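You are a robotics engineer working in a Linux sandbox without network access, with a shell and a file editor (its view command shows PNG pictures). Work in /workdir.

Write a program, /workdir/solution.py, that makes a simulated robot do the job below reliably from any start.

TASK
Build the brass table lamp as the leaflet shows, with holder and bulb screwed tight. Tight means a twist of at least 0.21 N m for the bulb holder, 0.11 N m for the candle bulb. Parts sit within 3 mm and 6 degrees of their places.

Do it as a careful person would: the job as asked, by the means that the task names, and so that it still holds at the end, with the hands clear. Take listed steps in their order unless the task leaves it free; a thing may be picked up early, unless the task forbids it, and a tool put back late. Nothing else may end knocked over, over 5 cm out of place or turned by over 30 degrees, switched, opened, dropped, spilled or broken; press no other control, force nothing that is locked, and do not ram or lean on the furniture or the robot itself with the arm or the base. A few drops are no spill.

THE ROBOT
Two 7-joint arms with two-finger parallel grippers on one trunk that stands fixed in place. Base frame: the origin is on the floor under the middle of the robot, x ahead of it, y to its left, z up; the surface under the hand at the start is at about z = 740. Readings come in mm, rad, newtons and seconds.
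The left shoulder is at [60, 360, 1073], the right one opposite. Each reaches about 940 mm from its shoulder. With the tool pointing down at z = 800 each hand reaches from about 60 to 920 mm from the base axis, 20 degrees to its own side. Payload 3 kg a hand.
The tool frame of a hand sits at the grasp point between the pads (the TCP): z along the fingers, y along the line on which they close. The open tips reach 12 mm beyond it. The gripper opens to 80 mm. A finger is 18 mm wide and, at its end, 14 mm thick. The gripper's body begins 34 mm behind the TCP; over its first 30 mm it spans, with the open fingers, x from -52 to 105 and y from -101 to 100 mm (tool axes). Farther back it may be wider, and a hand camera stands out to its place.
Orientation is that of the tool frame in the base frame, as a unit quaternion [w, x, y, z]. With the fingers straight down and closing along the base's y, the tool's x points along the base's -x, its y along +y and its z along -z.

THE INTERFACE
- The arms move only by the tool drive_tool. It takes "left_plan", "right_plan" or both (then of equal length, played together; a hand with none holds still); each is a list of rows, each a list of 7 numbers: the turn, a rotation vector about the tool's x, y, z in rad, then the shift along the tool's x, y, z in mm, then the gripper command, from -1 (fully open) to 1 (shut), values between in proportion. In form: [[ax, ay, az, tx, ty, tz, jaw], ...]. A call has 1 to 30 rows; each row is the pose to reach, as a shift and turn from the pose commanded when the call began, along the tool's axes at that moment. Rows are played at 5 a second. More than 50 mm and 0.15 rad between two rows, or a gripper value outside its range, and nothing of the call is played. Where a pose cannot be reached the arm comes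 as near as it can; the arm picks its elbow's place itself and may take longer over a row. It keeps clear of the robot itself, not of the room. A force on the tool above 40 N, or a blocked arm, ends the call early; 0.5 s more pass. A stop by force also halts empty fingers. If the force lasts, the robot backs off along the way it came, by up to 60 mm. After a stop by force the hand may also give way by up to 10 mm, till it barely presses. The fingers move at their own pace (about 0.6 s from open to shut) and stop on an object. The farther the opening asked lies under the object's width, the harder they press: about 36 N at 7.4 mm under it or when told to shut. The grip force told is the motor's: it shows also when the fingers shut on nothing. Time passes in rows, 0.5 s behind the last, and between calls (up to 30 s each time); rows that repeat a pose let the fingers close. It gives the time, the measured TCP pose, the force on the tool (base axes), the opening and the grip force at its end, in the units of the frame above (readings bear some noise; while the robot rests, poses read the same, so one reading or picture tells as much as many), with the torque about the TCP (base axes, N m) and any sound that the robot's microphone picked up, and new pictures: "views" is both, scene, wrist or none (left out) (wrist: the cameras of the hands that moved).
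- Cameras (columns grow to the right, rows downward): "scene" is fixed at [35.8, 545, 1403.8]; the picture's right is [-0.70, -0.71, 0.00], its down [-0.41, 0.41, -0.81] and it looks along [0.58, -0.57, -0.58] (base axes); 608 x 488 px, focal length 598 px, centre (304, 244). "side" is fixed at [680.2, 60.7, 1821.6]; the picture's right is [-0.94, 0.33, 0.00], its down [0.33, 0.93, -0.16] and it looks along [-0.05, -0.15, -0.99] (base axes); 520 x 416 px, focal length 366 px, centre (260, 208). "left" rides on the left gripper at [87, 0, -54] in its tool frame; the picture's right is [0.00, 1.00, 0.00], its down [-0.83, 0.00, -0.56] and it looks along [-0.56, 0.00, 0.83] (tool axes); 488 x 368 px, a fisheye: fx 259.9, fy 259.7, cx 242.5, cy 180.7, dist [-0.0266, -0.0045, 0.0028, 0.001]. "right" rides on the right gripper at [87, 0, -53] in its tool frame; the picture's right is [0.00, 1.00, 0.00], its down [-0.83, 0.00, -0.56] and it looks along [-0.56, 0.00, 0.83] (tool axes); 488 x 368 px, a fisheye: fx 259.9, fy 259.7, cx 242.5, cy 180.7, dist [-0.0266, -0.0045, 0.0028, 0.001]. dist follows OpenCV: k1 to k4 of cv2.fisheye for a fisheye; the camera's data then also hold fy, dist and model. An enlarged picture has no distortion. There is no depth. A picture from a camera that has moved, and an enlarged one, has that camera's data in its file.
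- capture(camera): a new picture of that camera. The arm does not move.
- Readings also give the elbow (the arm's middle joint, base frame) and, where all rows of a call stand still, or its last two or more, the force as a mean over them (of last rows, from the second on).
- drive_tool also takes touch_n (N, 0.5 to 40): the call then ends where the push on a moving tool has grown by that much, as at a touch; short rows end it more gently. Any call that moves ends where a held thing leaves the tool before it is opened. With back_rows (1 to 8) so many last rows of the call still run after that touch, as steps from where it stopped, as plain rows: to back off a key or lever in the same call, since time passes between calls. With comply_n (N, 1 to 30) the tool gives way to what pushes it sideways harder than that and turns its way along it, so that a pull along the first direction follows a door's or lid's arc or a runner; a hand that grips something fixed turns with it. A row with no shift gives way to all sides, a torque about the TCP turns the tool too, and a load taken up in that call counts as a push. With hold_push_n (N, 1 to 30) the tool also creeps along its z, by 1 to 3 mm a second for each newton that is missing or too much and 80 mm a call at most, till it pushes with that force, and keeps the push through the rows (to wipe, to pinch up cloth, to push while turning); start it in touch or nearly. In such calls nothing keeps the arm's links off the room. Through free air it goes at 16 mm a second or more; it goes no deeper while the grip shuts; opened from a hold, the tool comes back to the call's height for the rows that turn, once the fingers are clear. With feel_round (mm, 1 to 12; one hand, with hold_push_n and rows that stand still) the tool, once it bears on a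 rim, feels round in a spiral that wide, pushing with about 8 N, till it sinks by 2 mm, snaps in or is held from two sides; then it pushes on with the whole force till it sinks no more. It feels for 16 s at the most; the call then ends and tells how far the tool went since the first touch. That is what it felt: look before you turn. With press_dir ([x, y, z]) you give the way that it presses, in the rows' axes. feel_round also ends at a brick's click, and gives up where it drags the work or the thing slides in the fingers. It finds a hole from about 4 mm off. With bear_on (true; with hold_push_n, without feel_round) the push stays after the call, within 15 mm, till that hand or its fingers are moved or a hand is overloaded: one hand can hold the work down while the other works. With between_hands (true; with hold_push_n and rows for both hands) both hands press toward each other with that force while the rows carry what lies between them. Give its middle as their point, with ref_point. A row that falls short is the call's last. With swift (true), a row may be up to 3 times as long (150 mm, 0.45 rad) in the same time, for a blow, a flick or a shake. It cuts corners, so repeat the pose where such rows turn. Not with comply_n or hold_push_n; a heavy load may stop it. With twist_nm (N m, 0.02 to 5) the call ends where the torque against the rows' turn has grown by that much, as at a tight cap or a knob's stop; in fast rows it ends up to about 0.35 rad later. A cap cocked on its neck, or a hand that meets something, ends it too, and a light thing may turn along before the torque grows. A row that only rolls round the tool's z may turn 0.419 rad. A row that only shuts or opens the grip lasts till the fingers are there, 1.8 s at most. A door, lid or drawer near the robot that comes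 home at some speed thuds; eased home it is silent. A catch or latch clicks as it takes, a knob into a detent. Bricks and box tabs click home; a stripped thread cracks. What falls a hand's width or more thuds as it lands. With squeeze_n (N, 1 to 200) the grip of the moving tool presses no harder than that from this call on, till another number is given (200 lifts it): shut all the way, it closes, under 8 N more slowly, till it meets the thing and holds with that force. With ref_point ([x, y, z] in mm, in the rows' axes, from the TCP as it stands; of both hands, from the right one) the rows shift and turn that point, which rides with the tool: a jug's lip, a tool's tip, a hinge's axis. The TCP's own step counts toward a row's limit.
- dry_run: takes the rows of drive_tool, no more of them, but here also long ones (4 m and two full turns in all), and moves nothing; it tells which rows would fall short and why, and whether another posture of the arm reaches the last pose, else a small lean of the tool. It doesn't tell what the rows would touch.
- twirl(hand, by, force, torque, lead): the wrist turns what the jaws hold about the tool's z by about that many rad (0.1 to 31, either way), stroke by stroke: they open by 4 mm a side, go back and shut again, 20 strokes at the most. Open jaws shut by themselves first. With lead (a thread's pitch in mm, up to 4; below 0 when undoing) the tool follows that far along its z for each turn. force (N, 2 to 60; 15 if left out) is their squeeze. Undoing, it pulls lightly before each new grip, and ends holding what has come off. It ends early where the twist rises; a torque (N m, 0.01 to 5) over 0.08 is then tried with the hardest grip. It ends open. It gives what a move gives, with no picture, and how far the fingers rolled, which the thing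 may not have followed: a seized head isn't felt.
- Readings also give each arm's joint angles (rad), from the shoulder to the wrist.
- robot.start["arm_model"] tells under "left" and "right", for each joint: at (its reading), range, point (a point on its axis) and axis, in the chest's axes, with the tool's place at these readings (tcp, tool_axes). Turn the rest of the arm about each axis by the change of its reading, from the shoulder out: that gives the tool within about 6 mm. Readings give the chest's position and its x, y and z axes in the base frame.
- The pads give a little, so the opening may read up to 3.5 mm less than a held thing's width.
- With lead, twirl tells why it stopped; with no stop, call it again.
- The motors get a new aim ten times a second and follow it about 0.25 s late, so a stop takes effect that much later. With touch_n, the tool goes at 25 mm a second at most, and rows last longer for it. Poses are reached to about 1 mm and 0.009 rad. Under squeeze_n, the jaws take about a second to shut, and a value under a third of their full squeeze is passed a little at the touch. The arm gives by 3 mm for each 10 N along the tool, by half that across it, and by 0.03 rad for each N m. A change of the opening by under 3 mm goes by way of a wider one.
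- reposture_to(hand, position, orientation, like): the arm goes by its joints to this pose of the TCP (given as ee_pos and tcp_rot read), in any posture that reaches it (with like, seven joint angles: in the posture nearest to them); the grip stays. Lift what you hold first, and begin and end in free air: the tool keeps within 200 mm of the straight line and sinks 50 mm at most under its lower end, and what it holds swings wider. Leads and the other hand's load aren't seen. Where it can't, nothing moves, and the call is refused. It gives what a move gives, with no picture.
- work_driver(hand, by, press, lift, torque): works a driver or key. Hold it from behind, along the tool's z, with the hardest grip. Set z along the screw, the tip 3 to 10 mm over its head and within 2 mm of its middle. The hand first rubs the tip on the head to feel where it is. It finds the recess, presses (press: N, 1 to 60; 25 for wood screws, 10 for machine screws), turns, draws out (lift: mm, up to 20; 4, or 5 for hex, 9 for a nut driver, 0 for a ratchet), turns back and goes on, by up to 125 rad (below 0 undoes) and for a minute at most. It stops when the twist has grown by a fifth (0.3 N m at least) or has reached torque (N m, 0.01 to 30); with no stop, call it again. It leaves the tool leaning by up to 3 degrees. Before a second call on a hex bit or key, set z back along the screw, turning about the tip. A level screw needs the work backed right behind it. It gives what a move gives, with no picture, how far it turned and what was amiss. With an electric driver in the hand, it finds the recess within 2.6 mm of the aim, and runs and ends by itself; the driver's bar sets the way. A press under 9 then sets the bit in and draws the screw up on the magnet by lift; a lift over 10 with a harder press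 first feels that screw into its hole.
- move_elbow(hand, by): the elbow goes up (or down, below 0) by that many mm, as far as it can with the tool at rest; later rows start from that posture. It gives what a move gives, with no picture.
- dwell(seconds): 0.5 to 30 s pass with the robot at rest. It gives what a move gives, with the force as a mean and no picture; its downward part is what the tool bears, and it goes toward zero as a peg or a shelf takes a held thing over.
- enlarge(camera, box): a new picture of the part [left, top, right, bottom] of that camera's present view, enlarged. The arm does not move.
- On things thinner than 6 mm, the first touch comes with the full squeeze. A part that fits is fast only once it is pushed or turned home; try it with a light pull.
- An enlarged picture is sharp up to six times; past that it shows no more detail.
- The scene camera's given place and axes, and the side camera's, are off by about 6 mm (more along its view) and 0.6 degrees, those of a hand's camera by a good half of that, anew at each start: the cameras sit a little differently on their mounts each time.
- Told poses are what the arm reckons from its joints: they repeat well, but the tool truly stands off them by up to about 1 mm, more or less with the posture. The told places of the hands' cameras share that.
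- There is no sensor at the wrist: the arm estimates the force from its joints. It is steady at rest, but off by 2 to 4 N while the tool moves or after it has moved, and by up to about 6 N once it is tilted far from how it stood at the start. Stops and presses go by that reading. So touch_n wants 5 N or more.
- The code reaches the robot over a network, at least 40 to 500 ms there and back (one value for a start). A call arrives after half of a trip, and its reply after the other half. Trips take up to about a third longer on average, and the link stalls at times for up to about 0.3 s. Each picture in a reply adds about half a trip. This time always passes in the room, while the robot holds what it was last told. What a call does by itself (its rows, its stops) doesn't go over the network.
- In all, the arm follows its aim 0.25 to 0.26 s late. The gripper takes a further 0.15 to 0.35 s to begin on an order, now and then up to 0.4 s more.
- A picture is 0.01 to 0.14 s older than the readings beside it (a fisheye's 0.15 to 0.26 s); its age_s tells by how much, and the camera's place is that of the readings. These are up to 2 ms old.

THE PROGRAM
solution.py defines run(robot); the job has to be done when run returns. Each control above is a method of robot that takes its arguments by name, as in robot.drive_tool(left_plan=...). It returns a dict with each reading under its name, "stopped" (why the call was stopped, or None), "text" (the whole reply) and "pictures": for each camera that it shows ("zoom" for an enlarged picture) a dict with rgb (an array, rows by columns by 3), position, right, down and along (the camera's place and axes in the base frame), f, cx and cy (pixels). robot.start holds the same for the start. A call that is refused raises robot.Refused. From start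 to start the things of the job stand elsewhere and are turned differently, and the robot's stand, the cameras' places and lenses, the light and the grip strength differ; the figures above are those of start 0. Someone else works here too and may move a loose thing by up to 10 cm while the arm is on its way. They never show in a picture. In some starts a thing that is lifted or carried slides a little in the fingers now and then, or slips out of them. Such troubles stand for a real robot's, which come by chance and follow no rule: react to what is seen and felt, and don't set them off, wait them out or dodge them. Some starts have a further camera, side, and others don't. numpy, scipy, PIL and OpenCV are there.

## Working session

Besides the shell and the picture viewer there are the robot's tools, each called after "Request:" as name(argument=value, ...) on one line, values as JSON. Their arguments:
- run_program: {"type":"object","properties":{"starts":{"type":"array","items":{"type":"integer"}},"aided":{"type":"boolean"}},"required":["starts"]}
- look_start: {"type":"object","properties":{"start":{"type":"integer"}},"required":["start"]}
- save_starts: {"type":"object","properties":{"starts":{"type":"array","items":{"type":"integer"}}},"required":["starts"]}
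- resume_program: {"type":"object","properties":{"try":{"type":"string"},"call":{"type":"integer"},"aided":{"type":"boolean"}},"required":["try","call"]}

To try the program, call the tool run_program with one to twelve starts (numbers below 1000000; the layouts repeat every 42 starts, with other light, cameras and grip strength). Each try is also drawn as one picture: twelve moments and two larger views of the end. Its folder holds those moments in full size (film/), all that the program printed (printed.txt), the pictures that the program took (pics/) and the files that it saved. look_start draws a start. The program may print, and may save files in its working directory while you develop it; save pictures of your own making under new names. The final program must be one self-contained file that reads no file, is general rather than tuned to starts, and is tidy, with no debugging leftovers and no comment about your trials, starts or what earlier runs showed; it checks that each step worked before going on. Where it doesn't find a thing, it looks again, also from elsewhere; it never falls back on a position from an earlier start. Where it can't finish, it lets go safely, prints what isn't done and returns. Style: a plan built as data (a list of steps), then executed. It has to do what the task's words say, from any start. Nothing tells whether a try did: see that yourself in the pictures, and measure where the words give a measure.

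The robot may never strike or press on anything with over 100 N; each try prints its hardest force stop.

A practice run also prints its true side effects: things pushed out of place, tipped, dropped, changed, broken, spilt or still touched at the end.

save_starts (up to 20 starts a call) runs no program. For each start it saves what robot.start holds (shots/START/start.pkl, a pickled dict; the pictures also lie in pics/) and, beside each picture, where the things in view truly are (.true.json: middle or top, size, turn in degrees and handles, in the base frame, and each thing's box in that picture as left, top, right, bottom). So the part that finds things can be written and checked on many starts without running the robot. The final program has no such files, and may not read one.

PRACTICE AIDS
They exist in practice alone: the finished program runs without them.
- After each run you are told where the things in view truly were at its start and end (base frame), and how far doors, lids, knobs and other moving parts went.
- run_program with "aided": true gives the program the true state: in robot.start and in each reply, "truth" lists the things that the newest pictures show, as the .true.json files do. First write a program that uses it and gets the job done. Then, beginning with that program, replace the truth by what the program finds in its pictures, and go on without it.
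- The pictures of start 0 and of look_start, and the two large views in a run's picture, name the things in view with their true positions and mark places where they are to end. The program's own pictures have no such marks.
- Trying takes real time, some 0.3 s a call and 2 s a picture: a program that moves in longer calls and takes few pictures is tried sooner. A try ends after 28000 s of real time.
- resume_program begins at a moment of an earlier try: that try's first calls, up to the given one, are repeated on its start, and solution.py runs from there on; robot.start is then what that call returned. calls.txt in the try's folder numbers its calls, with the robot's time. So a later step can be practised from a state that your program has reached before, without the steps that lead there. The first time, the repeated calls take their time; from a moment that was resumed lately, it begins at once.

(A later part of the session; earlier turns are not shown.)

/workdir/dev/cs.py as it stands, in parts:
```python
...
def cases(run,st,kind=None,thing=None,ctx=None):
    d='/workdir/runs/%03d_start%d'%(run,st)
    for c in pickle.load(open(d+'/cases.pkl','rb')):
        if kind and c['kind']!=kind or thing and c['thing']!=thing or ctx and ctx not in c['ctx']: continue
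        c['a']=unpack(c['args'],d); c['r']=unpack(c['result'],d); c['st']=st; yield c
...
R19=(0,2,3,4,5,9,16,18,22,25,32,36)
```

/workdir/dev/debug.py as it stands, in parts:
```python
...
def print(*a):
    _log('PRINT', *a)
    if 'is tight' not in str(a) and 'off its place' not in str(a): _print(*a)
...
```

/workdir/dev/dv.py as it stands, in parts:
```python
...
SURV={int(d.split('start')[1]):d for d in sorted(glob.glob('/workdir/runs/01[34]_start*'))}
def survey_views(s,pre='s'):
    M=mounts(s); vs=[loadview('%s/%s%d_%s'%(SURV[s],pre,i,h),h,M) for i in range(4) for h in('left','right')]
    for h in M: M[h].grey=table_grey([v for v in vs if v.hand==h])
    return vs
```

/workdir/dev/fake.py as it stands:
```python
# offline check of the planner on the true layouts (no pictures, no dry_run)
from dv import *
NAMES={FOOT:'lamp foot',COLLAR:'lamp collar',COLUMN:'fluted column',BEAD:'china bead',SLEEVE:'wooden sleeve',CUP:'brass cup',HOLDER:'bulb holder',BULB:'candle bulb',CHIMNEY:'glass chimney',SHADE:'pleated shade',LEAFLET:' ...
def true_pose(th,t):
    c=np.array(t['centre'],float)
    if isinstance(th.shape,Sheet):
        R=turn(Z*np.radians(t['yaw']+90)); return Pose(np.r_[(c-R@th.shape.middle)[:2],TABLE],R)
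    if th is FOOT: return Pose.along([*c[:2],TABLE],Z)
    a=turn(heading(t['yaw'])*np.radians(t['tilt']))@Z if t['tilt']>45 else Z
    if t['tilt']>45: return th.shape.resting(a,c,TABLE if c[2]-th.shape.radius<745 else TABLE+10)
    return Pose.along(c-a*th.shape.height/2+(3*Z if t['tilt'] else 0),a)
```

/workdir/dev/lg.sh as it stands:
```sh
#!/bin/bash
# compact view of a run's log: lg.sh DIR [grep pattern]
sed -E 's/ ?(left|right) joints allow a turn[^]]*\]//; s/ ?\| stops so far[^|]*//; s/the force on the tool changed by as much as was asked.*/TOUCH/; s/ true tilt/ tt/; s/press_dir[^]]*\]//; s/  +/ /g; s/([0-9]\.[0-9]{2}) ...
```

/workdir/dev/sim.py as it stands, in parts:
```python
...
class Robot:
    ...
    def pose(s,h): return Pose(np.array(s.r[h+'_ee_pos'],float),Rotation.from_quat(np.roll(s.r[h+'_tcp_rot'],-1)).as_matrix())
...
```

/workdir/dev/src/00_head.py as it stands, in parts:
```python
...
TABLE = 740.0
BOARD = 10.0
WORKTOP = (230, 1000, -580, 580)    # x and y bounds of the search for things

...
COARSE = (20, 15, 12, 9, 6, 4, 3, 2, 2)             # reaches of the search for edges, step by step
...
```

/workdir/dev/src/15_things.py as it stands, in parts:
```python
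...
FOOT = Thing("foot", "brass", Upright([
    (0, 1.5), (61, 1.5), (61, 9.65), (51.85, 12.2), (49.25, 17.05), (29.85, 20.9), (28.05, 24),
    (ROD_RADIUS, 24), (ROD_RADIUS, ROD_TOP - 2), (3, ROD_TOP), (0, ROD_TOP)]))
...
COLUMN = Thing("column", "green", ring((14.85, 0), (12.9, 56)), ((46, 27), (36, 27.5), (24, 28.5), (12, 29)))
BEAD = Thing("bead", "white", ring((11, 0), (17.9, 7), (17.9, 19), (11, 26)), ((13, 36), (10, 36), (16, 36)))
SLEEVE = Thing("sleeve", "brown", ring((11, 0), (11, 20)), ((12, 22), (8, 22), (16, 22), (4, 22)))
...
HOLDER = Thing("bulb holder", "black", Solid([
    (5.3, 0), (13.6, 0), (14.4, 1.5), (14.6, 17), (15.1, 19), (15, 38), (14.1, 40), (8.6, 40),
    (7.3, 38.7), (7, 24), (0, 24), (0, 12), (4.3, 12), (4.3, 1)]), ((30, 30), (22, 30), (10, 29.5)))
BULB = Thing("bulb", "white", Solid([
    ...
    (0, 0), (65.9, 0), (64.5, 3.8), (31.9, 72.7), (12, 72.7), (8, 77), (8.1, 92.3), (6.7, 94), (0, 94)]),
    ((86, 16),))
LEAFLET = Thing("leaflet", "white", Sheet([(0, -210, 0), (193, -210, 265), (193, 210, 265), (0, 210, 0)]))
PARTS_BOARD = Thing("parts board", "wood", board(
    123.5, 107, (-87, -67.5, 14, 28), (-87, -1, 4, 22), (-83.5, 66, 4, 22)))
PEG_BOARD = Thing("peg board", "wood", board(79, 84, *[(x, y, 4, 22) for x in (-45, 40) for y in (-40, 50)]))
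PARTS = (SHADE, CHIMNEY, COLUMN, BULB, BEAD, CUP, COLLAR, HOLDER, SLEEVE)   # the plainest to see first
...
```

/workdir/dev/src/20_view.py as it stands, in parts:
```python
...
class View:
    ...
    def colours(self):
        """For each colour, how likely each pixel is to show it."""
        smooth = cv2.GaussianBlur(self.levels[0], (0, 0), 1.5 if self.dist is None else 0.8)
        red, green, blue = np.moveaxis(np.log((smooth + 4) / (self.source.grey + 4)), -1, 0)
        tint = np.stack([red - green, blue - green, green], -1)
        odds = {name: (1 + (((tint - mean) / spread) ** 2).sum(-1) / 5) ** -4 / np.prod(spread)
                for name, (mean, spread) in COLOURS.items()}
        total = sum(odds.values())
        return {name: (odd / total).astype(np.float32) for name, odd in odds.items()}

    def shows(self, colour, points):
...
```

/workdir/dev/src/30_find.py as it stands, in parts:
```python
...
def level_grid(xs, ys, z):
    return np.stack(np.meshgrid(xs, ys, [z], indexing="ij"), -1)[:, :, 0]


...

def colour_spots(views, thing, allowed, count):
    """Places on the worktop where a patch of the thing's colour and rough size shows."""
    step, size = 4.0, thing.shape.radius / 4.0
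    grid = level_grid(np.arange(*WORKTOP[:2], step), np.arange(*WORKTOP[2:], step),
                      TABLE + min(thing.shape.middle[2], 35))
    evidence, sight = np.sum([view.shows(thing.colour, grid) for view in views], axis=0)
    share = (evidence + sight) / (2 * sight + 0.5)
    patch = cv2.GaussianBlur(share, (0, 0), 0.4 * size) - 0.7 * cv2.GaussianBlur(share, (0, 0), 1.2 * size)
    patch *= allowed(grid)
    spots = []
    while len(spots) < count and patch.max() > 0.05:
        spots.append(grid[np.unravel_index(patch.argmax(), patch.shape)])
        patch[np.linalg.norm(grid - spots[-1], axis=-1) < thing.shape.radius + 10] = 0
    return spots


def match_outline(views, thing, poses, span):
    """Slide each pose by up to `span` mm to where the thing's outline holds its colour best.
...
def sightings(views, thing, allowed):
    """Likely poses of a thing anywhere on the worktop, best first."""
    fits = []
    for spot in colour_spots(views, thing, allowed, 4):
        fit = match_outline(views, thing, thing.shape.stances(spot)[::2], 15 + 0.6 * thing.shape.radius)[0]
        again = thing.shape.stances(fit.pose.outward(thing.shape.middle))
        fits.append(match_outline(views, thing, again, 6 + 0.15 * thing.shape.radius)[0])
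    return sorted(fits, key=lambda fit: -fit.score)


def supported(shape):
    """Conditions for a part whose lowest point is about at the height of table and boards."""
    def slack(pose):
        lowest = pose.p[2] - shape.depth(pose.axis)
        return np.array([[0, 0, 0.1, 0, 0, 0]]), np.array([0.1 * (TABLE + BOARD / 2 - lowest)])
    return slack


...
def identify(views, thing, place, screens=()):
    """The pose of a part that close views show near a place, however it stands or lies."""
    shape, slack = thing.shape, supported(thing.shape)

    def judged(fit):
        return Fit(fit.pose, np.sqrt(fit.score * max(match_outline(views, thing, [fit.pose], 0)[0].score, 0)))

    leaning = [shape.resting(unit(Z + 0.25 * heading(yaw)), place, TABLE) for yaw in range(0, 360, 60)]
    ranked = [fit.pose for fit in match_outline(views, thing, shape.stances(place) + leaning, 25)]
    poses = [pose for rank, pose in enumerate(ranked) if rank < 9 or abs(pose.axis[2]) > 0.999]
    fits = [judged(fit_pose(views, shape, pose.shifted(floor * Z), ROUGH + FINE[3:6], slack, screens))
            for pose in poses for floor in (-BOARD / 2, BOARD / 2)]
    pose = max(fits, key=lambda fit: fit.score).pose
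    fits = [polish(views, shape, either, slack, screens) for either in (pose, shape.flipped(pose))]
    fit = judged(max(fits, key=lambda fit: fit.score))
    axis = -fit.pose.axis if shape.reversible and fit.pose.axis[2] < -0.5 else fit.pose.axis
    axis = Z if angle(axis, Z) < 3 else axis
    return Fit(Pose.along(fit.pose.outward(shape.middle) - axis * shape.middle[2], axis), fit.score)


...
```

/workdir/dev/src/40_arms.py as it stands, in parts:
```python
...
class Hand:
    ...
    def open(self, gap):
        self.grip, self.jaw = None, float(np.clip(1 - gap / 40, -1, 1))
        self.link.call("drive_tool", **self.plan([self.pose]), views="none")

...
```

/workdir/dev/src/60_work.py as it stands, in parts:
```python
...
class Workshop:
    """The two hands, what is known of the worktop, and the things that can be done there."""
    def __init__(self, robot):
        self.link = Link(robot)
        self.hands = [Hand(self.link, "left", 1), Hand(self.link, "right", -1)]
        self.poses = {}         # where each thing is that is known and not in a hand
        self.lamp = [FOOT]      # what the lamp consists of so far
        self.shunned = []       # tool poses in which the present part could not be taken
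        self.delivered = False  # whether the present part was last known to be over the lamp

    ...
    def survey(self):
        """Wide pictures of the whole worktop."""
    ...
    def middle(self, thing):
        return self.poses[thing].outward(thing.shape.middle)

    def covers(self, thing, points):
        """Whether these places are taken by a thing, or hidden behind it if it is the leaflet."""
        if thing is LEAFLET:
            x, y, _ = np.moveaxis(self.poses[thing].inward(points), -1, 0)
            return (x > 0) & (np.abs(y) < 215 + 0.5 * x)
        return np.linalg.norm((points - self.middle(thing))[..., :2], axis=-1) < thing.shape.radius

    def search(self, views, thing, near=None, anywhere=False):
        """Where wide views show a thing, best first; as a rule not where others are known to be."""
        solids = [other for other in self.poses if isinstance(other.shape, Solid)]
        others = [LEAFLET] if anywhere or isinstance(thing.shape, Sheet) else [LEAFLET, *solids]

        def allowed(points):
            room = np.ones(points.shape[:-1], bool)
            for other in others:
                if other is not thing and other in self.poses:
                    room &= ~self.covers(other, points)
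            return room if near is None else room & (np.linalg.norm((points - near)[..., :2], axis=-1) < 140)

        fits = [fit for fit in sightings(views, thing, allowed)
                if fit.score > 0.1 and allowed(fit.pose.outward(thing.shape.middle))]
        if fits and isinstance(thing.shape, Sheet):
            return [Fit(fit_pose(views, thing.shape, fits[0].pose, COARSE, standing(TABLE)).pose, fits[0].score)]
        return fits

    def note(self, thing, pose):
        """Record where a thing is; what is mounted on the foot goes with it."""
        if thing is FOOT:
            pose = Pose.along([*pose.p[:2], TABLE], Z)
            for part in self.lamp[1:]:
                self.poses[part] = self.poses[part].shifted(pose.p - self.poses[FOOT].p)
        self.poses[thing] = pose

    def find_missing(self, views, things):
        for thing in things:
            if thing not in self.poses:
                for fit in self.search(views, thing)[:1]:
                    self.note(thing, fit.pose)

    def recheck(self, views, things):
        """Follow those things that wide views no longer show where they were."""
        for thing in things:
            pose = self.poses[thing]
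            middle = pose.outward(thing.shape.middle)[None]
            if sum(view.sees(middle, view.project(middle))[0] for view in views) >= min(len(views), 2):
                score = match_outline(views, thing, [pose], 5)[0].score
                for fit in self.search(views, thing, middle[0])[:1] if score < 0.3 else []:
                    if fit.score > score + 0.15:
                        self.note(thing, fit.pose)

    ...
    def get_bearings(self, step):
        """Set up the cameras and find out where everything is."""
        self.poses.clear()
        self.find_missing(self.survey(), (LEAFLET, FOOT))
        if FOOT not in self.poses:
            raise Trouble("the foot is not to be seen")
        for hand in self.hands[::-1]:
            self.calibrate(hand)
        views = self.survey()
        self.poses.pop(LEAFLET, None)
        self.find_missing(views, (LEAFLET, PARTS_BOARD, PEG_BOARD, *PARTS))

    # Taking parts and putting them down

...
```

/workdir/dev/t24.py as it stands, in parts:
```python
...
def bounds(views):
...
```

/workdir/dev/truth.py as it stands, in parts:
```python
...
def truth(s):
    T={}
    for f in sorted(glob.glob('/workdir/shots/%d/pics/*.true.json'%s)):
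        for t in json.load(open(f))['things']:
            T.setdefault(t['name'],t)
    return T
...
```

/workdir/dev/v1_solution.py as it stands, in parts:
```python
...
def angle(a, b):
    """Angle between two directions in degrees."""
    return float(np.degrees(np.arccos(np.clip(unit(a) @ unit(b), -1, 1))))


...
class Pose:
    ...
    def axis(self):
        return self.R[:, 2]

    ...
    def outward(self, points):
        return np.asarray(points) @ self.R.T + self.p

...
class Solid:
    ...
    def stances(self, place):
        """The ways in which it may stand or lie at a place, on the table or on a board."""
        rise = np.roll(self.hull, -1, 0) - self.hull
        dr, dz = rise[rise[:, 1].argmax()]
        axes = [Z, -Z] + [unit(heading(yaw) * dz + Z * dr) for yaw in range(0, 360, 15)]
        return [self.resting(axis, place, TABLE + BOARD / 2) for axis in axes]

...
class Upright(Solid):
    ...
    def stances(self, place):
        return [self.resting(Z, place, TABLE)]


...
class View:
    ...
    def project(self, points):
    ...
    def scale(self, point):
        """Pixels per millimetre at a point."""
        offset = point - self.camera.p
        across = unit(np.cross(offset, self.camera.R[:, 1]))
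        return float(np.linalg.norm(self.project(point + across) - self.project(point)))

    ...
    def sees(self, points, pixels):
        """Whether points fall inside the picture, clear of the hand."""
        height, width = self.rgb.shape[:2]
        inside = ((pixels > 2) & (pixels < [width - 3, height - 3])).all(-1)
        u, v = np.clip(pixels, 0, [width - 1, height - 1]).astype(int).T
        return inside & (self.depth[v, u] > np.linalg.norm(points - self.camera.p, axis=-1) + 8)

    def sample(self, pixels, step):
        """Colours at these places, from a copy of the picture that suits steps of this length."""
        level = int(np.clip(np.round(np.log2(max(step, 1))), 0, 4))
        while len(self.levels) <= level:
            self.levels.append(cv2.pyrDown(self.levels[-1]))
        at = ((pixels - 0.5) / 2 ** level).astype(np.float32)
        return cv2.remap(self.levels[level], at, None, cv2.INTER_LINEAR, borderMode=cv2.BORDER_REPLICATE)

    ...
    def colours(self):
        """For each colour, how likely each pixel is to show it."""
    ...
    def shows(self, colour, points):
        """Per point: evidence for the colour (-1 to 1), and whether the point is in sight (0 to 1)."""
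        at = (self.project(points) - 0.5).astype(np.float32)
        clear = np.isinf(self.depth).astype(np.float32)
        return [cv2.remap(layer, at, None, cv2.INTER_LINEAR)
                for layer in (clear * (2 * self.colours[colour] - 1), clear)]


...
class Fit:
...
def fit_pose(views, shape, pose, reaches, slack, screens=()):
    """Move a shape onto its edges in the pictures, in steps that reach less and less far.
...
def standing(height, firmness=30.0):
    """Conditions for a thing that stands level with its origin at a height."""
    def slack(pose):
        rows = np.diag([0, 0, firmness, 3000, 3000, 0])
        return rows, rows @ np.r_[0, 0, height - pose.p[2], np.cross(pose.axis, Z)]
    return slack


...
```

View /workdir/dev/m.png

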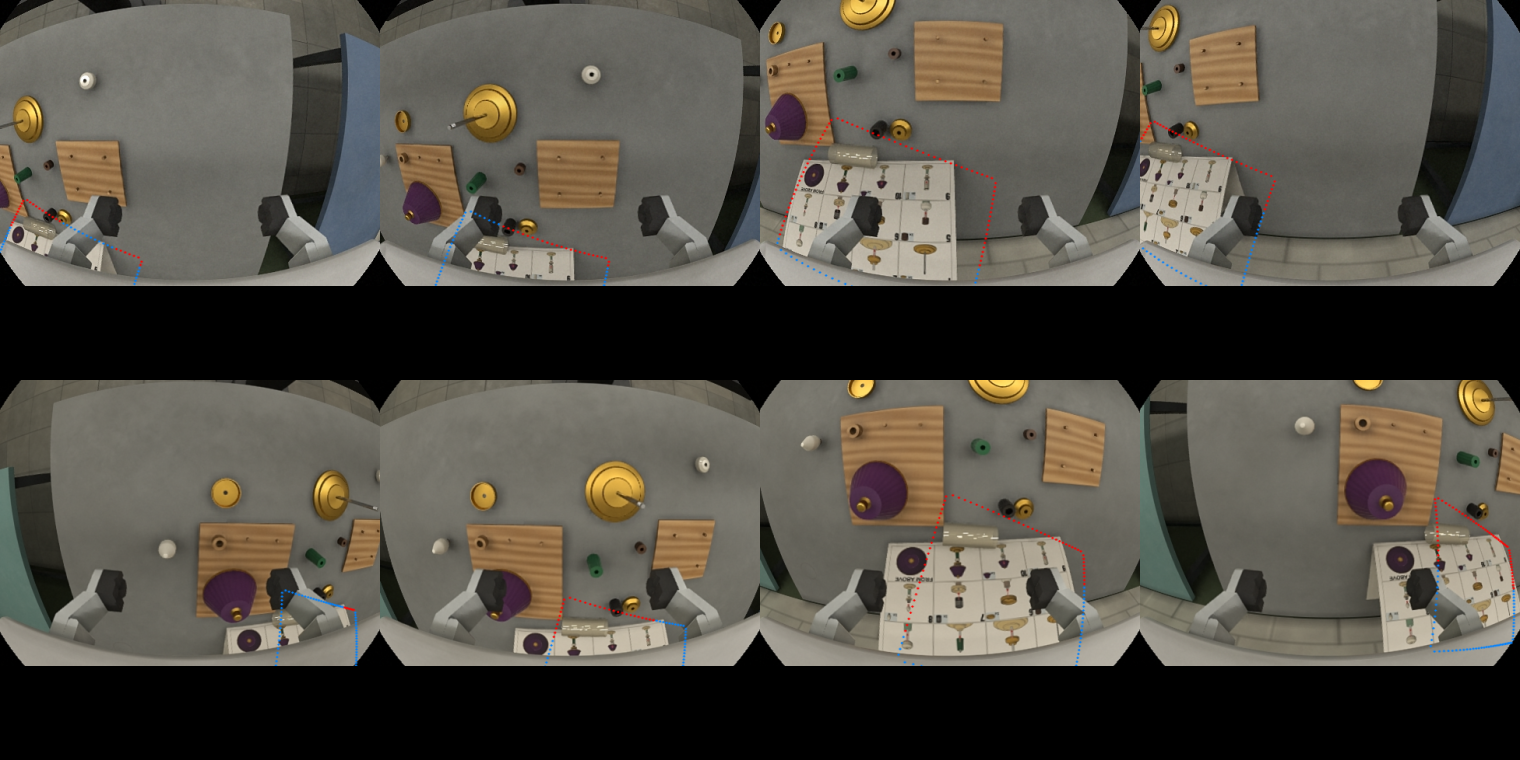

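```bash
cd /workdir/dev; export OMP_NUM_THREADS=1; python3 - <<'E'
import re
def sub(f,a,b,n=1):
    s=open('src/'+f).read(); assert s.count(a)>=1,(f,a); open('src/'+f,'w').write(s.replace(a,b) if n==0 else s.replace(a,b,n))
sub('00_head.py','WORKTOP = (230, 1000, -580, 580)    # x and y bounds of the search for things','WORKTOP = ((230, -800), (1000, 800))    # the bounds within which the table\'s edges are looked for')
sub('30_find.py','''def colour_spots(views, thing, allowed, count):
    """Places on the worktop where a patch of the thing's colour and rough size shows."""
    step, size = 4.0, thing.shape.radius / 4.0
    grid = level_grid(np.arange(*WORKTOP[:2], step), np.arange(*WORKTOP[2:], step),
                      TABLE + min(thing.shape.middle[2], 35))
    evidence, sight = np.sum([view.shows(thing.colour, grid) for view in views], axis=0)
    share = (evidence + sight) / (2 * sight + 0.5)
    patch = cv2.GaussianBlur(share, (0, 0), 0.4 * size) - 0.7 * cv2.GaussianBlur(share, (0, 0), 1.2 * size)
    patch *= allowed(grid)
''','''def worktop_grid(z):
    return level_grid(*(np.arange(low, high, 4.0) for low, high in zip(*WORKTOP)), z)


def table_bounds(views):
    """The table's corners of least and of greatest x and y, from the edges that run along it."""
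    grid = worktop_grid(TABLE)
    xs, ys = grid[:, 0, 0], grid[0, :, 1]
    steps, sight = 0.0, 1.0
    for view in views:
        seen = cv2.erode(view.shows("grey", grid)[1], np.ones((5, 5))) > 0.99
        tone = np.log(view.sample(view.project(grid), 1) + 4)
        steps += seen * np.linalg.norm([cv2.Sobel(tone, -1, 0, 1), cv2.Sobel(tone, -1, 1, 0)], axis=-1)
        sight += seen
    ahead, across = steps / sight
    near = xs[(xs < 360) & (np.median(ahead[:, np.abs(ys) < 450], axis=1) > 0.5)]
    sides = ys[(np.abs(ys) > 500) & (np.median(across[(xs > 400) & (xs < 900)], axis=0) > 0.8)]
    return (np.array([near.max(initial=xs[0]), sides[sides < 0].max(initial=ys[0])]),
            np.array([xs[-1], sides[sides > 0].min(initial=ys[-1])]))


def within(bounds, points, margin):
    return ((points[..., :2] > bounds[0] + margin) & (points[..., :2] < bounds[1] - margin)).all(-1)


def colour_spots(views, thing, allowed, count):
    """Allowed places where a patch of the thing's colour and rough size shows."""
    size = thing.shape.radius / 4.0
    grid = worktop_grid(TABLE + min(thing.shape.middle[2], 35))
    evidence, sight = np.sum([view.shows(thing.colour, grid) for view in views], axis=0)
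    share = allowed(grid) * (evidence + sight) / (2 * sight + 0.5)
    patch = cv2.GaussianBlur(share, (0, 0), 0.4 * size) - 0.7 * cv2.GaussianBlur(share, (0, 0), 1.2 * size)
    patch *= allowed(grid)
''')
sub('30_find.py','''    for spot in colour_spots(views, thing, allowed, 4):''','''    for spot in colour_spots(views, thing, allowed, 6):''')
sub('30_find.py','''def supported(shape):''','''def fit_sheet(views, shape, sighted):
    """The best fit of a flat thing to its edges, from starts all round some sighted poses."""
    shifts = 0.25 * shape.radius * np.array(list(product((0, -1, 1), (0, -1, 1), [0])))
    starts = sighted + [start for pose in sighted for shift in shifts
                        for start in shape.stances(pose.outward(shape.middle) + shift)[5:10:2]]
    best = Fit(sighted[0], 0)
    for start in starts:
        if best.score < 0.6:
            best = max(best, fit_pose(views, shape, start, COARSE, standing(TABLE)), key=lambda fit: fit.score)
    return best


def supported(shape):''')
s=open('src/60_work.py').read()
a=s.index('    def search(self'); b=s.index('    def note(self')
s=s[:a]+'''    def has_room(self, thing, points, anywhere=False):
        """Whether a thing can be at these places: on the table and, as a rule, not where its like are."""
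        room = within(self.bounds, points, 8)
        for other in self.poses:
            alike = isinstance(other.shape, Sheet) == isinstance(thing.shape, Sheet) and not anywhere
            if other is not thing and (other is LEAFLET or alike):
                room &= ~self.covers(other, points)
        return room

    def search(self, views, thing, near=None, anywhere=False):
        """Where wide views show a thing, best first."""
        def allowed(points):
            room = self.has_room(thing, points, anywhere)
            return room if near is None else room & (np.linalg.norm((points - near)[..., :2], axis=-1) < 140)

        fits = [fit for fit in sightings(views, thing, allowed)
                if fit.score > 0.1 and allowed(fit.pose.outward(thing.shape.middle))]
        if fits and isinstance(thing.shape, Sheet):
            return [fit_sheet(views, thing.shape, [fit.pose for fit in fits[:2]])]
        return fits

'''+s[b:]
a=s.index('    def find_missing(self'); b=s.index('    def recheck(self')
s=s[:a]+'''    def find_missing(self, views, things):
        """Note where wide views show those of some things that are not known, the surest finds first."""
        finds = [(fit, thing) for thing in things if thing not in self.poses for fit in self.search(views, thing)]
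        for fit, thing in sorted(finds, key=lambda find: -find[0].score):
            if thing not in self.poses and self.has_room(thing, fit.pose.outward(thing.shape.middle)):
                self.note(thing, fit.pose)

'''+s[b:]
s=s.replace('''        self.find_missing(self.survey(), (LEAFLET, FOOT))
''','''        views = self.survey()
        self.bounds = table_bounds(views)
        for things in ([LEAFLET], [FOOT]):
            self.find_missing(views, things)
''').replace('''        self.find_missing(views, (LEAFLET, PARTS_BOARD, PEG_BOARD, *PARTS))''','''        for things in ([LEAFLET], [PEG_BOARD], [PARTS_BOARD], PARTS):
            self.find_missing(views, things)''').replace('''        self.poses = {}         # where''','''        self.bounds = WORKTOP
        self.poses = {}         # where''')
open('src/60_work.py','w').write(s)
E
cat > t28.py <<'E'
from cs import *
from fake import NAMES
import sys
LEAF={0:(934,98,-95),4:(897,-49,-89),5:(1028,201,-90),9:(941,-35,-99),22:(952,49,-79),31:(926,5,-89),36:(969,-64,-88),37:(1007,-87,-90),41:(1007,140,-90)}
def test(st,views,tag):
    w=Workshop.__new__(Workshop); w.poses={}; w.lamp=[FOOT]; t0=time.time()
    w.bounds=table_bounds(views)
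    sc={}; srch=w.search
    def search(v,th,*a,**k):
        r=srch(v,th,*a,**k); sc[th]=r; return r
    w.search=search
    for things in ([LEAFLET],[FOOT],[PEG_BOARD],[PARTS_BOARD],PARTS): w.find_missing(views,things)
    T=truth(st); out=[]
    if 'leaflet' not in T and st in LEAF: T['leaflet']=dict(centre=[*LEAF[st][:2],873])
    for th,n in NAMES.items():
        if th not in w.poses: out.append(th.name+':MISSING'); continue
        e=np.linalg.norm((w.middle(th)-T[n]['centre'])[:2]) if n in T else -1
        if e>9: out.append('%s:%.0f(%.2f)'%(th.name,e,sc[th][0].score))
    print(tag,st,w.bounds[0],w.bounds[1][1],'sheets',['%.2f'%sc[t][0].score for t in (LEAFLET,PEG_BOARD,PARTS_BOARD)],' '.join(out),'%.0fs'%(time.time()-t0),flush=True)
if sys.argv[1]=='a':
  for st in R19:
    c=next(cases(19,st,'sightings','shade')); test(st,c['a'][0],'r19')
else:
  for st in SURV: test(st,survey_views(st),'sv')
E
(python3 t28.py a > a.out 2>&1 & python3 t28.py b > b.out 2>&1; wait); cat a.out b.out
```

```text
r19 0 [ 230. -652.] 656.0 sheets ['0.68', '0.84', '0.61'] bulb holder:MISSING 13s
r19 2 [ 230. -652.] 656.0 sheets ['0.72', '0.93', '0.78']  13s
r19 3 [ 286. -756.] 556.0 sheets ['0.70', '0.91', '0.64']  12s
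r19 4 [ 230. -656.] 652.0 sheets ['0.67', '0.91', '0.74']  13s
Traceback (most recent call last):
  File "/workdir/dev/t28.py", line 22, in <module>
    c=next(cases(19,st,'sightings','shade')); test(st,c['a'][0],'r19')
                                              ~~~~^^^^^^^^^^^^^^^^^^^^
  File "/workdir/dev/t28.py", line 19, in test
    print(tag,st,w.bounds[0],w.bounds[1][1],'sheets',['%.2f'%sc[t][0].score for t in (LEAFLET,PEG_BOARD,PARTS_BOARD)],' '.join(out),'%.0fs'%(time.time()-t0),flush=True)
                                                             ~~~~~^^^
IndexError: list index out of range
sv 13 [ 230. -600.] 704.0 sheets ['0.63', '0.85', '0.60']  13s
sv 18 [ 230. -704.] 604.0 sheets ['0.65', '0.88', '0.75']  12s
sv 2 [ 230. -652.] 652.0 sheets ['0.72', '0.92', '0.78']  12s
sv 20 [ 230. -600.] 704.0 sheets ['0.69', '0.89', '0.66']  13s
sv 0 [ 230. -648.] 656.0 sheets ['0.69', '0.83', '0.61'] bulb holder:MISSING 12s
sv 15 [ 230. -592.] 700.0 sheets ['0.62', '0.87', '0.67']  13s
sv 16 [ 230. -604.] 704.0 sheets ['0.59', '0.76', '0.68']  15s
sv 22 [ 230. -604.] 708.0 sheets ['0.66', '0.86', '0.69'] chimney:9(0.36) 12s
sv 26 [ 230. -704.] 600.0 sheets ['0.68', '0.89', '0.74']  11s
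sv 31 [ 230. -752.] 556.0 sheets ['0.70', '0.92', '0.69']  11s
sv 36 [ 290. -696.] 596.0 sheets ['0.29', '0.89', '0.78'] chimney:10(0.38) 14s
sv 37 [ 286. -708.] 604.0 sheets ['0.70', '0.88', '0.63'] leaflet:MISSING 11s
sv 4 [ 230. -652.] 664.0 sheets ['0.64', '0.88', '0.69']  12s
sv 41 [ 334. -560.] 760.0 sheets ['0.63', '0.80', '0.65'] leaflet:MISSING 12s
sv 5 [ 334. -560.] 748.0 sheets ['0.69', '0.78', '0.72'] bulb holder:896(0.19) leaflet:MISSING 11s
sv 9 [ 230. -764.] 540.0 sheets ['0.57', '0.76', '0.60'] bead:604(0.45) bulb:567(0.48) shade:11(0.80) 13s
```

```bash
cd /workdir/dev; export OMP_NUM_THREADS=1; python3 - <<'E'
def sub(f,a,b,n=1):
    s=open('src/'+f).read(); assert s.count(a)>=1,(f,a); open('src/'+f,'w').write(s.replace(a,b) if n==0 else s.replace(a,b,n))
sub('00_head.py','(1000, 800))','(1100, 800))')
s=open('src/60_work.py').read()
a=s.index('    def find_missing(self'); b=s.index('    def recheck(self')
s=s[:a]+'''    def find_missing(self, views, things):
        """Note where wide views show those of some things that are not known, the surest finds first."""
        for least in (0.6, 0.4, 0):
            finds = [(fit, thing) for thing in things if thing not in self.poses
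                     for fit in self.search(views, thing) if fit.score > least]
            for fit, thing in sorted(finds, key=lambda find: -find[0].score):
                if thing not in self.poses and self.has_room(thing, fit.pose.outward(thing.shape.middle)):
                    self.note(thing, fit.pose)

'''+s[b:]
open('src/60_work.py','w').write(s)
E
cat > sub.py <<'E'
def sub(f,a,b,n=1):
    s=open('/workdir/dev/src/'+f).read(); assert s.count(a)>=1,(f,a); open('/workdir/dev/src/'+f,'w').write(s.replace(a,b) if n==0 else s.replace(a,b,n))
def between(f,a,b,new):
    s=open('/workdir/dev/src/'+f).read(); i=s.index(a); j=s.index(b,i+1) if b else len(s); open('/workdir/dev/src/'+f,'w').write(s[:i]+new+s[j:])
E
sed -i "s/'%.2f'%sc\[t\]\[0\].score for t in (LEAFLET,PEG_BOARD,PARTS_BOARD)\]/'%.2f'%sc[t][0].score for t in (LEAFLET,PEG_BOARD,PARTS_BOARD) if sc[t]],'min %.2f'%min(sc[t][0].score for t in PARTS if sc[t])/" t28.py
(python3 t28.py a > a.out 2>&1 & python3 t28.py b > b.out 2>&1; wait); cat a.out b.out
```

```text
r19 0 [ 230. -652.] 656.0 sheets ['0.68', '0.84', '0.61'] min 0.42 bulb holder:MISSING 14s
r19 2 [ 230. -652.] 656.0 sheets ['0.72', '0.93', '0.78'] min 0.41  14s
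r19 3 [ 286. -756.] 556.0 sheets ['0.69', '0.91', '0.64'] min 0.44  14s
r19 4 [ 230. -656.] 652.0 sheets ['0.62', '0.91', '0.74'] min 0.52  14s
r19 5 [ 334. -556.] 756.0 sheets ['0.64', '0.82', '0.75'] min 0.16 bulb holder:964(0.16) 15s
r19 9 [ 230. -752.] 552.0 sheets ['0.62', '0.83', '0.70'] min 0.49 foot:10(0.68) 14s
r19 16 [ 230. -604.] 704.0 sheets ['0.67', '0.79', '0.74'] min 0.61  12s
r19 18 [ 230. -704.] 604.0 sheets ['0.65', '0.87', '0.76'] min 0.33 bulb holder:MISSING 16s
r19 22 [ 230. -604.] 704.0 sheets ['0.68', '0.88', '0.74'] min 0.51  16s
r19 25 [ 230. -652.] 652.0 sheets ['0.67', '0.89', '0.72'] min 0.50  12s
r19 32 [ 230. -704.] 604.0 sheets ['0.67', '0.91', '0.77'] min 0.41 bulb holder:MISSING 14s
r19 36 [ 282. -704.] 604.0 sheets ['0.41', '0.93', '0.82'] min 0.46  21s
sv 13 [ 230. -600.] 704.0 sheets ['0.63', '0.85', '0.60'] min 0.32  18s
sv 18 [ 230. -704.] 604.0 sheets ['0.64', '0.88', '0.75'] min 0.29  16s
sv 2 [ 230. -652.] 652.0 sheets ['0.72', '0.92', '0.78'] min 0.26  16s
sv 20 [ 230. -600.] 704.0 sheets ['0.70', '0.89', '0.66'] min 0.44  14s
sv 0 [ 230. -648.] 656.0 sheets ['0.69', '0.83', '0.61'] min 0.37 bulb holder:MISSING 14s
sv 15 [ 230. -592.] 700.0 sheets ['0.62', '0.87', '0.67'] min 0.44  18s
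sv 16 [ 230. -604.] 704.0 sheets ['0.57', '0.76', '0.68'] min 0.61  18s
sv 22 [ 230. -604.] 708.0 sheets ['0.66', '0.86', '0.69'] min 0.30 chimney:9(0.36) 24s
sv 26 [ 230. -704.] 600.0 sheets ['0.68', '0.89', '0.74'] min 0.52  16s
sv 31 [ 230. -752.] 556.0 sheets ['0.70', '0.92', '0.69'] min 0.43  15s
sv 36 [ 290. -696.] 596.0 sheets ['0.41', '0.89', '0.78'] min 0.32 chimney:10(0.38) 28s
sv 37 [ 286. -708.] 604.0 sheets ['0.70', '0.88', '0.63'] min 0.41  17s
sv 4 [ 230. -652.] 664.0 sheets ['0.64', '0.88', '0.69'] min 0.46  15s
sv 41 [ 334. -560.] 760.0 sheets ['0.63', '0.80', '0.65'] min 0.45  18s
sv 5 [ 334. -560.] 748.0 sheets ['0.69', '0.78', '0.72'] min 0.19 bulb holder:896(0.19) 18s
sv 9 [ 230. -764.] 540.0 sheets ['0.57', '0.76', '0.60'] min 0.25 bead:604(0.25) bulb:567(0.48) shade:11(0.80) 24s
```

```bash
cd /workdir/dev; export OMP_NUM_THREADS=1; for s in 0 18 32 5; do ./lg.sh ../runs/019_start$s 'sightings.*holder' | head -2; done; cat > t29.py <<'E'
from cs import *
ims=[]
for st in (0,18,32,5):
    c=next(cases(19,st,'sightings','shade')); vs=c['a'][0]; p=np.array(truth(st)['bulb holder']['centre'],float)
    vs=sorted([v for v in vs if v.sees(p[None],v.project(p[None]))[0]],key=lambda v:-v.scale(p))[:3]
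    row=[]
    for v in vs+vs[:3-len(vs)]:
        u=v.project(p).astype(int); A=np.array([[4,0,110-4*u[0]],[0,4,110-4*u[1]]],float)
        row.append(cv2.warpAffine(v.rgb[:,:,::-1],A,(220,220)))
        k=np.dstack([v.colours['purple'],v.colours['black'],v.colours['brown']])
        row.append(cv2.warpAffine((k*255).astype(np.uint8),A,(220,220)))
        sm=v.levels[0][u[1]-2:u[1]+3,u[0]-2:u[0]+3].mean((0,1)); l=np.log((sm+4)/(v.source.grey+4)); print(st,sm,v.source.grey,np.array([l[0]-l[1],l[2]-l[1],l[1]]))
    ims.append(np.hstack(row))
cv2.imwrite('m.png',np.vstack(ims))
E
python3 t29.py
```

```text
 68 111.5 sightings 0.6s score 0.30 bulb holder at [ 572.6 -222.2 765. ] tilt 0.0 | err [ 0.6 -1.2 -5. ] tt 0
 205 325.7 sightings 0.2s score 0.42 bulb holder at [ 592.4 -236.4 760.1] tilt 90.3 | err [ 20.4 -15.4 -9.9] tt 0
 68 107.1 sightings 0.6s score 0.33 bulb holder at [ 692. -252.2 765. ] tilt 180.0 | err [ 1. -0.2 -5. ] tt 0
 80 128.7 sightings 0.3s score 0.27 bulb holder at [ 689.6 -255.2 765. ] tilt 0.0 | err [-1.4 -3.2 -5. ] tt 0
 69 109.0 sightings 0.6s score 0.33 bulb holder at [ 560.6 -201. 765. ] tilt 0.0 | err [-0.4 -1. -5. ] tt 0
 245 387.6 sightings 0.3s score 0.21 bulb holder at [ 547.6 -163. 760.1] tilt 90.3 | err [-13.4 37. -9.9] tt 0
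 69 107.4 sightings 0.5s score 0.33 bulb holder at [ 502. -572.4 760.1] tilt 90.3 | err [-173. -431.4 -9.9] tt 0
 303 472.5 sightings 0.5s score 0.31 bulb holder at [ 500.8 -566.8 765. ] tilt 0.0 | err [-174.2 -425.8 -5. ] tt 0
0 [43.84 42.24 40.08] [109.76 109.   101.71] [ 0.03  0.02 -0.89]
0 [31.2  29.32 26.08] [109.76 109.   101.71] [ 0.05 -0.04 -1.22]
0 [69.24 67.56 64.4 ] [109.76 109.   101.71] [ 0.02  0.02 -0.46]
18 [12.6  11.16  9.56] [83.51 83.47 78.13] [ 0.09 -0.05 -1.75]
18 [27.48 25.64 23.36] [83.51 83.47 78.13] [ 0.06 -0.02 -1.08]
18 [22.4  19.64 14.68] [83.51 83.47 78.13] [ 0.11 -0.17 -1.31]
32 [39.52 37.84 35.96] [106.19 105.    97.39] [ 0.03  0.03 -0.96]
32 [13.4  12.8  10.68] [106.19 105.    97.39] [ 0.02 -0.06 -1.87]
32 [76.08 73.84 70.52] [106.19 105.    97.39] [ 0.02  0.03 -0.34]
5 [26.2  23.64 23.12] [101.32  99.48  92.62] [ 0.07  0.05 -1.32]
5 [29.24 25.6  21.76] [101.32  99.48  92.62] [ 0.1  -0.07 -1.25]
5 [40.92 38.4  33.36] [101.32  99.48  92.62] [ 0.04 -0.06 -0.89]
```

View /workdir/dev/m.png

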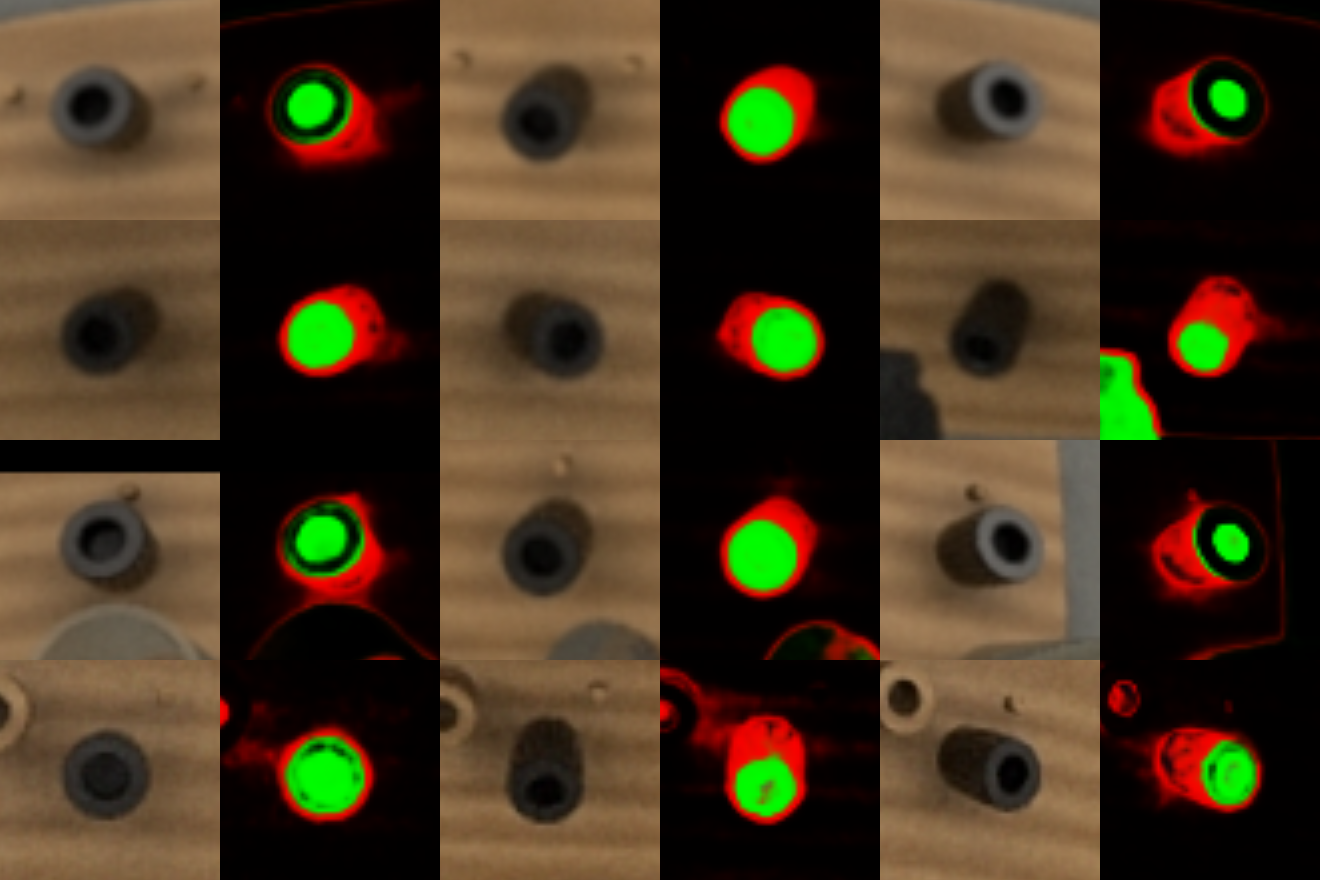

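```bash
cd /workdir/dev; export OMP_NUM_THREADS=1; cat > t30.py <<'E'
from cs import *
for st in (0,18,32,5):
    c=next(cases(19,st,'sightings','shade')); views=c['a'][0]
    w=Workshop.__new__(Workshop); w.poses={}; w.lamp=[FOOT]; w.bounds=table_bounds(views)
    for things in ([LEAFLET],[FOOT],[PEG_BOARD],[PARTS_BOARD],[p for p in PARTS if p is not HOLDER]): w.find_missing(views,things)
    print(st,truth(st)['bulb holder']['centre'],[s[:2] for s in colour_spots(views,HOLDER,lambda p:w.has_room(HOLDER,p),6)],[(f.pose.p[:2],'%.2f'%f.score) for f in w.search(views,HOLDER)])
    for v in views: v.colours['black']=v.colours['black']+0.7*v.colours['brown']
    print('   ',[(f.pose.p[:2],'%.2f'%f.score) for f in w.search(views,HOLDER)])
E
python3 t30.py
```

```text
0 [572.0, -221.0, 770.0] [array([ 974., -636.]), array([966., 640.]), array([ 902., -636.]), array([ 810., -636.]), array([ 874., -636.]), array([898., 640.])] []
    [(array([ 574. , -222.4]), '0.46')]
18 [691.0, -252.0, 770.0] [array([990., 588.]), array([942., 588.]), array([ 806., -688.]), array([ 854., -688.]), array([ 906., -688.]), array([1018.,  588.])] []
    [(array([ 692.6, -252. ]), '0.57')]
32 [561.0, -200.0, 770.0] [array([ 918., -688.]), array([ 862., -688.]), array([ 814., -688.]), array([994., 588.]), array([ 890., -688.]), array([ 786., -684.])] []
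    [(array([ 562. , -201.2]), '0.48')]
5 [675.0, -141.0, 770.0] [array([854., 740.]), array([882., 740.]), array([826., 740.]), array([1054.,  740.]), array([914., 740.]), array([990., 740.])] [(array([1065.2,  740. ]), '0.16')]
    [(array([ 675.2, -142.8]), '0.53'), (array([1065.2,  740. ]), '0.16')]
```

```bash
cd /workdir/dev; export OMP_NUM_THREADS=1; python3 - <<'E'
from sub import *
sub('60_work.py','room = within(self.bounds, points, 8)','room = within(self.bounds, points, np.array([8, 50]))')
sub('20_view.py','''        total = sum(odds.values())
''','''        total = sum(odds.values())
        odds["black"] += 0.7 * odds["brown"]        # glossy black mirrors the wood under it
''')
E
(python3 t28.py a > a.out 2>&1 & python3 t28.py b > b.out 2>&1; wait); cat a.out b.out | cut -d' ' -f1,2,11-
```

```text
r19 0 min 0.42  14s
r19 2 min 0.41  14s
r19 3 min 0.44  14s
r19 4 min 0.52  15s
r19 5 min 0.42  17s
r19 9 min 0.49 foot:10(0.68) 15s
r19 16 min 0.61  12s
r19 18 min 0.33  17s
r19 22 min 0.51  18s
r19 25 min 0.50  15s
r19 32 min 0.41  16s
r19 36 min 0.46  25s
sv 13 min 0.32  18s
sv 18 min 0.29  16s
sv 2 min 0.26  17s
sv 20 min 0.52  15s
sv 0 min 0.37  15s
sv 15 min 0.44  18s
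sv 16 min 0.61  20s
sv 22 min 0.31 chimney:9(0.36) 27s
sv 26 min 0.52  19s
sv 31 min 0.43 bulb holder:9(0.43) 17s
sv 36 min 0.32 chimney:10(0.38) 34s
sv 37 min 0.41  20s
sv 4 min 0.46  16s
sv 41 min 0.45  19s
sv 5 min 0.36  20s
sv 9 min 0.25 bead:604(0.25) bulb:567(0.48) shade:11(0.80) 29s
```

```bash
cd /workdir/dev; export OMP_NUM_THREADS=1; python3 - <<'E'
from sub import *
sub('30_find.py','''    ranked = [fit.pose for fit in match_outline(views, thing, shape.stances(place) + leaning, 25)]
    poses = [pose for rank, pose in enumerate(ranked) if rank < 9 or abs(pose.axis[2]) > 0.999]
''','''    ranked = match_outline(views, thing, shape.stances(place) + leaning, 25)
    poses = [fit.pose for fit in ranked if fit.score > ranked[0].score - 0.25 or abs(fit.pose.axis[2]) > 0.999]
''')
sub('15_things.py','(17.9, 7), (17.9, 19)','(17.9, 6.5), (17.9, 19.5)')
sub('15_things.py','''    (5.3, 0), (13.6, 0), (14.4, 1.5), (14.6, 17), (15.1, 19), (15, 38), (14.1, 40), (8.6, 40),
    (7.3, 38.7), (7, 24), (0, 24), (0, 12), (4.3, 12), (4.3, 1)]), ((30, 30), (22, 30), (10, 29.5)))''','''    (4.8, 0), (13.8, 0), (14.75, 1.1), (15.05, 38), (14.1, 40), (8.6, 40), (7.3, 38.7), (7, 24),
    (0, 24), (0, 12), (4.3, 12), (4.3, 0.6)]), ((30, 30), (22, 30), (10, 29.5)))''')
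sub('15_things.py','((86, 16),))','((86, 16), (89, 16), (91, 16)))')
E
cat > t31.py <<'E'
from cs import *
for st in map(int,sys.argv[1:]):
    out=[]
    for c in cases(19,st,'identify'):
        t0=time.time(); f=identify(*c['a']); dt=time.time()-t0; th=c['a'][1]; t=c['truth']; o=c['r']
        e=np.linalg.norm(f.pose.outward(th.shape.middle)-t['centre'])
        out.append('%s %.2f>%.2f e%.1f t%.0f/%.0f/%d %.0fs'%(th.name[-6:],o.score,f.score,e,angle(o.pose.axis,Z),angle(f.pose.axis,Z),t['tilt'],dt))
    print(st,' | '.join(out),flush=True)
E
(python3 t31.py 0 2 3 4 5 9 > a.out 2>&1 & python3 t31.py 16 18 22 25 32 36 > b.out 2>&1; wait); cat a.out b.out
```

```text
Still running in the background as job /tmp/bash_jobs.1000/3d6dc155b784 (pid 5113).
```

```bash
cd /workdir/dev; cat a.out b.out | sed 's/ t0\/0\/0//g; s/ e[0-9]\.[0-9]//g' | cut -c1-420
```

```text
0 collar 0.73>0.73 4s | column 0.82>0.82 3s | bead 0.70>0.67 9s | sleeve 0.77>0.77 8s | cup 0.81>0.81 t12/12/12 4s | holder 0.50>0.56 11s | bulb 0.64>0.64 6s | himney 0.74>0.74 6s | shade 0.68>0.68 4s
2 collar 0.77>0.77 4s | column 0.80>0.80 t92/92/92 3s | bead 0.69>0.68 6s | sleeve 0.80>0.80 6s | cup 0.81>0.81 5s | holder 0.60>0.58 t90/90/90 12s | holder 0.63>0.60 t91/90/90 12s | holder 0.61>0.59 t91/90/90 8s | holder 0.61>0.60 t91/90/90 8s | holder 0.62>0.60 t91/90/90 9s | holder 0.62>0.60 t91/90/90 8s | holder 0.62>0.60 t91/90/90 8s | holder 0.61>0.60 t91/90/90 8s | holder 0.61>0.60 t91/90/90 8s | holder 0.62>0
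3 collar 0.76>0.76 3s | column 0.84>0.84 3s | bead 0.69>0.67 8s | sleeve 0.80>0.80 6s | cup 0.79>0.79 5s | holder 0.69>0.67 8s | bulb 0.64>0.64 3s | himney 0.71>0.71 6s | shade 0.68>0.68 3s
4 collar 0.76>0.76 3s | column 0.78>0.78 t92/92/92 3s | bead 0.70>0.68 6s | sleeve 0.79>0.79 5s | cup 0.82>0.82 3s | holder 0.65>0.64 8s | bulb 0.66>0.66 4s | himney 0.75>0.75 6s | shade 0.70>0.70 t6/6/6 3s
5 collar 0.78>0.78 3s | column 0.88>0.88 3s | bead 0.71>0.70 7s | sleeve 0.68>0.68 5s | cup 0.81>0.81 4s | holder 0.06>0.16 e475.8 t91/72/0 8s | holder 0.16>0.18 e478.5 t106/14/0 7s | holder 0.18>0.18 e446.4 t98/102/0 7s | holder 0.19>0.18 e448.5 t99/91/0 7s | holder 0.21>0.21 e450.0 t91/88/0 7s | holder 0.06>0.09 e490.9 t108/90/0 7s | holder 0.16>0.18 e446.2 t76/76/0 7s | holder 0.19>0.20 e446.7 t84/84/0 7s | holder
9 collar 0.74>0.74 3s | column 0.84>0.84 3s | bead 0.00>0.00 e516.6 t83/89/0 6s | bead 0.65>0.65 6s | bulb 0.31>0.31 e573.2 t56/56/0 6s | sleeve 0.68>0.68 t90/90/90 7s | sleeve 0.35>0.74 t96/90/90 5s | sleeve 0.34>0.74 t0/90/90 5s | sleeve 0.04>0.00 e579.4 t94/92/90 5s | sleeve 0.07>0.00 e509.7 t70/59/90 5s | sleeve 0.74>0.74 t90/90/90 6s | cup 0.75>0.75 4s | holder 0.64>0.62 13s | bulb 0.58>0.58 3s | himney 0.73>0.7
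16 collar 0.76>0.76 5s | column 0.82>0.82 5s | bead 0.58>0.60 t94/94/94 7s | bead 0.60>0.63 t94/94/94 9s | sleeve 0.75>0.75 5s | cup 0.81>0.81 4s | holder 0.68>0.67 13s
18 collar 0.72>0.72 4s | column 0.86>0.86 3s | bead 0.70>0.68 6s | sleeve 0.79>0.79 6s | cup 0.80>0.80 5s | holder 0.47>0.55 8s | bulb 0.66>0.66 4s | himney 0.51>0.51 t90/90/90 6s
22 collar 0.76>0.76 3s | column 0.85>0.85 3s | column 0.23>0.23 e25.7 t130/130/0 6s | column 0.86>0.86 3s | bead 0.67>0.65 8s | sleeve 0.77>0.77 7s | cup 0.79>0.79 3s | holder 0.65>0.64 7s
25 collar 0.75>0.75 3s | collar 0.76>0.76 3s | column 0.78>0.78 t92/92/92 3s | column 0.77>0.77 t92/92/92 4s | bead 0.69>0.67 5s | bead 0.64>0.62 5s | sleeve 0.76>0.76 4s | cup 0.81>0.81 4s | holder 0.67>0.67 8s | bulb 0.62>0.62 3s | himney 0.72>0.72 6s | shade 0.73>0.73 3s
32 collar 0.74>0.74 3s | column 0.83>0.83 3s | bead 0.68>0.66 9s | sleeve 0.79>0.79 5s | cup 0.78>0.78 3s | holder 0.52>0.58 10s | holder 0.65>0.64 8s | bulb 0.62>0.62 3s | himney 0.75>0.75 6s | shade 0.72>0.72 3s
36 collar 0.78>0.78 3s | column 0.83>0.83 4s | column 0.00>0.00 e41.9 t88/88/0 8s | column 0.82>0.82 4s | bead 0.72>0.70 6s | sleeve 0.81>0.81 7s | cup 0.80>0.80 3s | holder 0.67>0.65 7s | holder 0.70>0.70 11s | bulb 0.71>0.71 3s | himney 0.09>0.09 e773.5 t12/12/90 4s | himney 0.38>0.38 e679.9 t14/14/90 2s | himney 0.20>0.20 e665.8 t14/14/90 2s | himney 0.28>0.28 e694.5 t9/9/90 2s | himney 0.00>0.00 e740.8 t0/0/90 2s
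```

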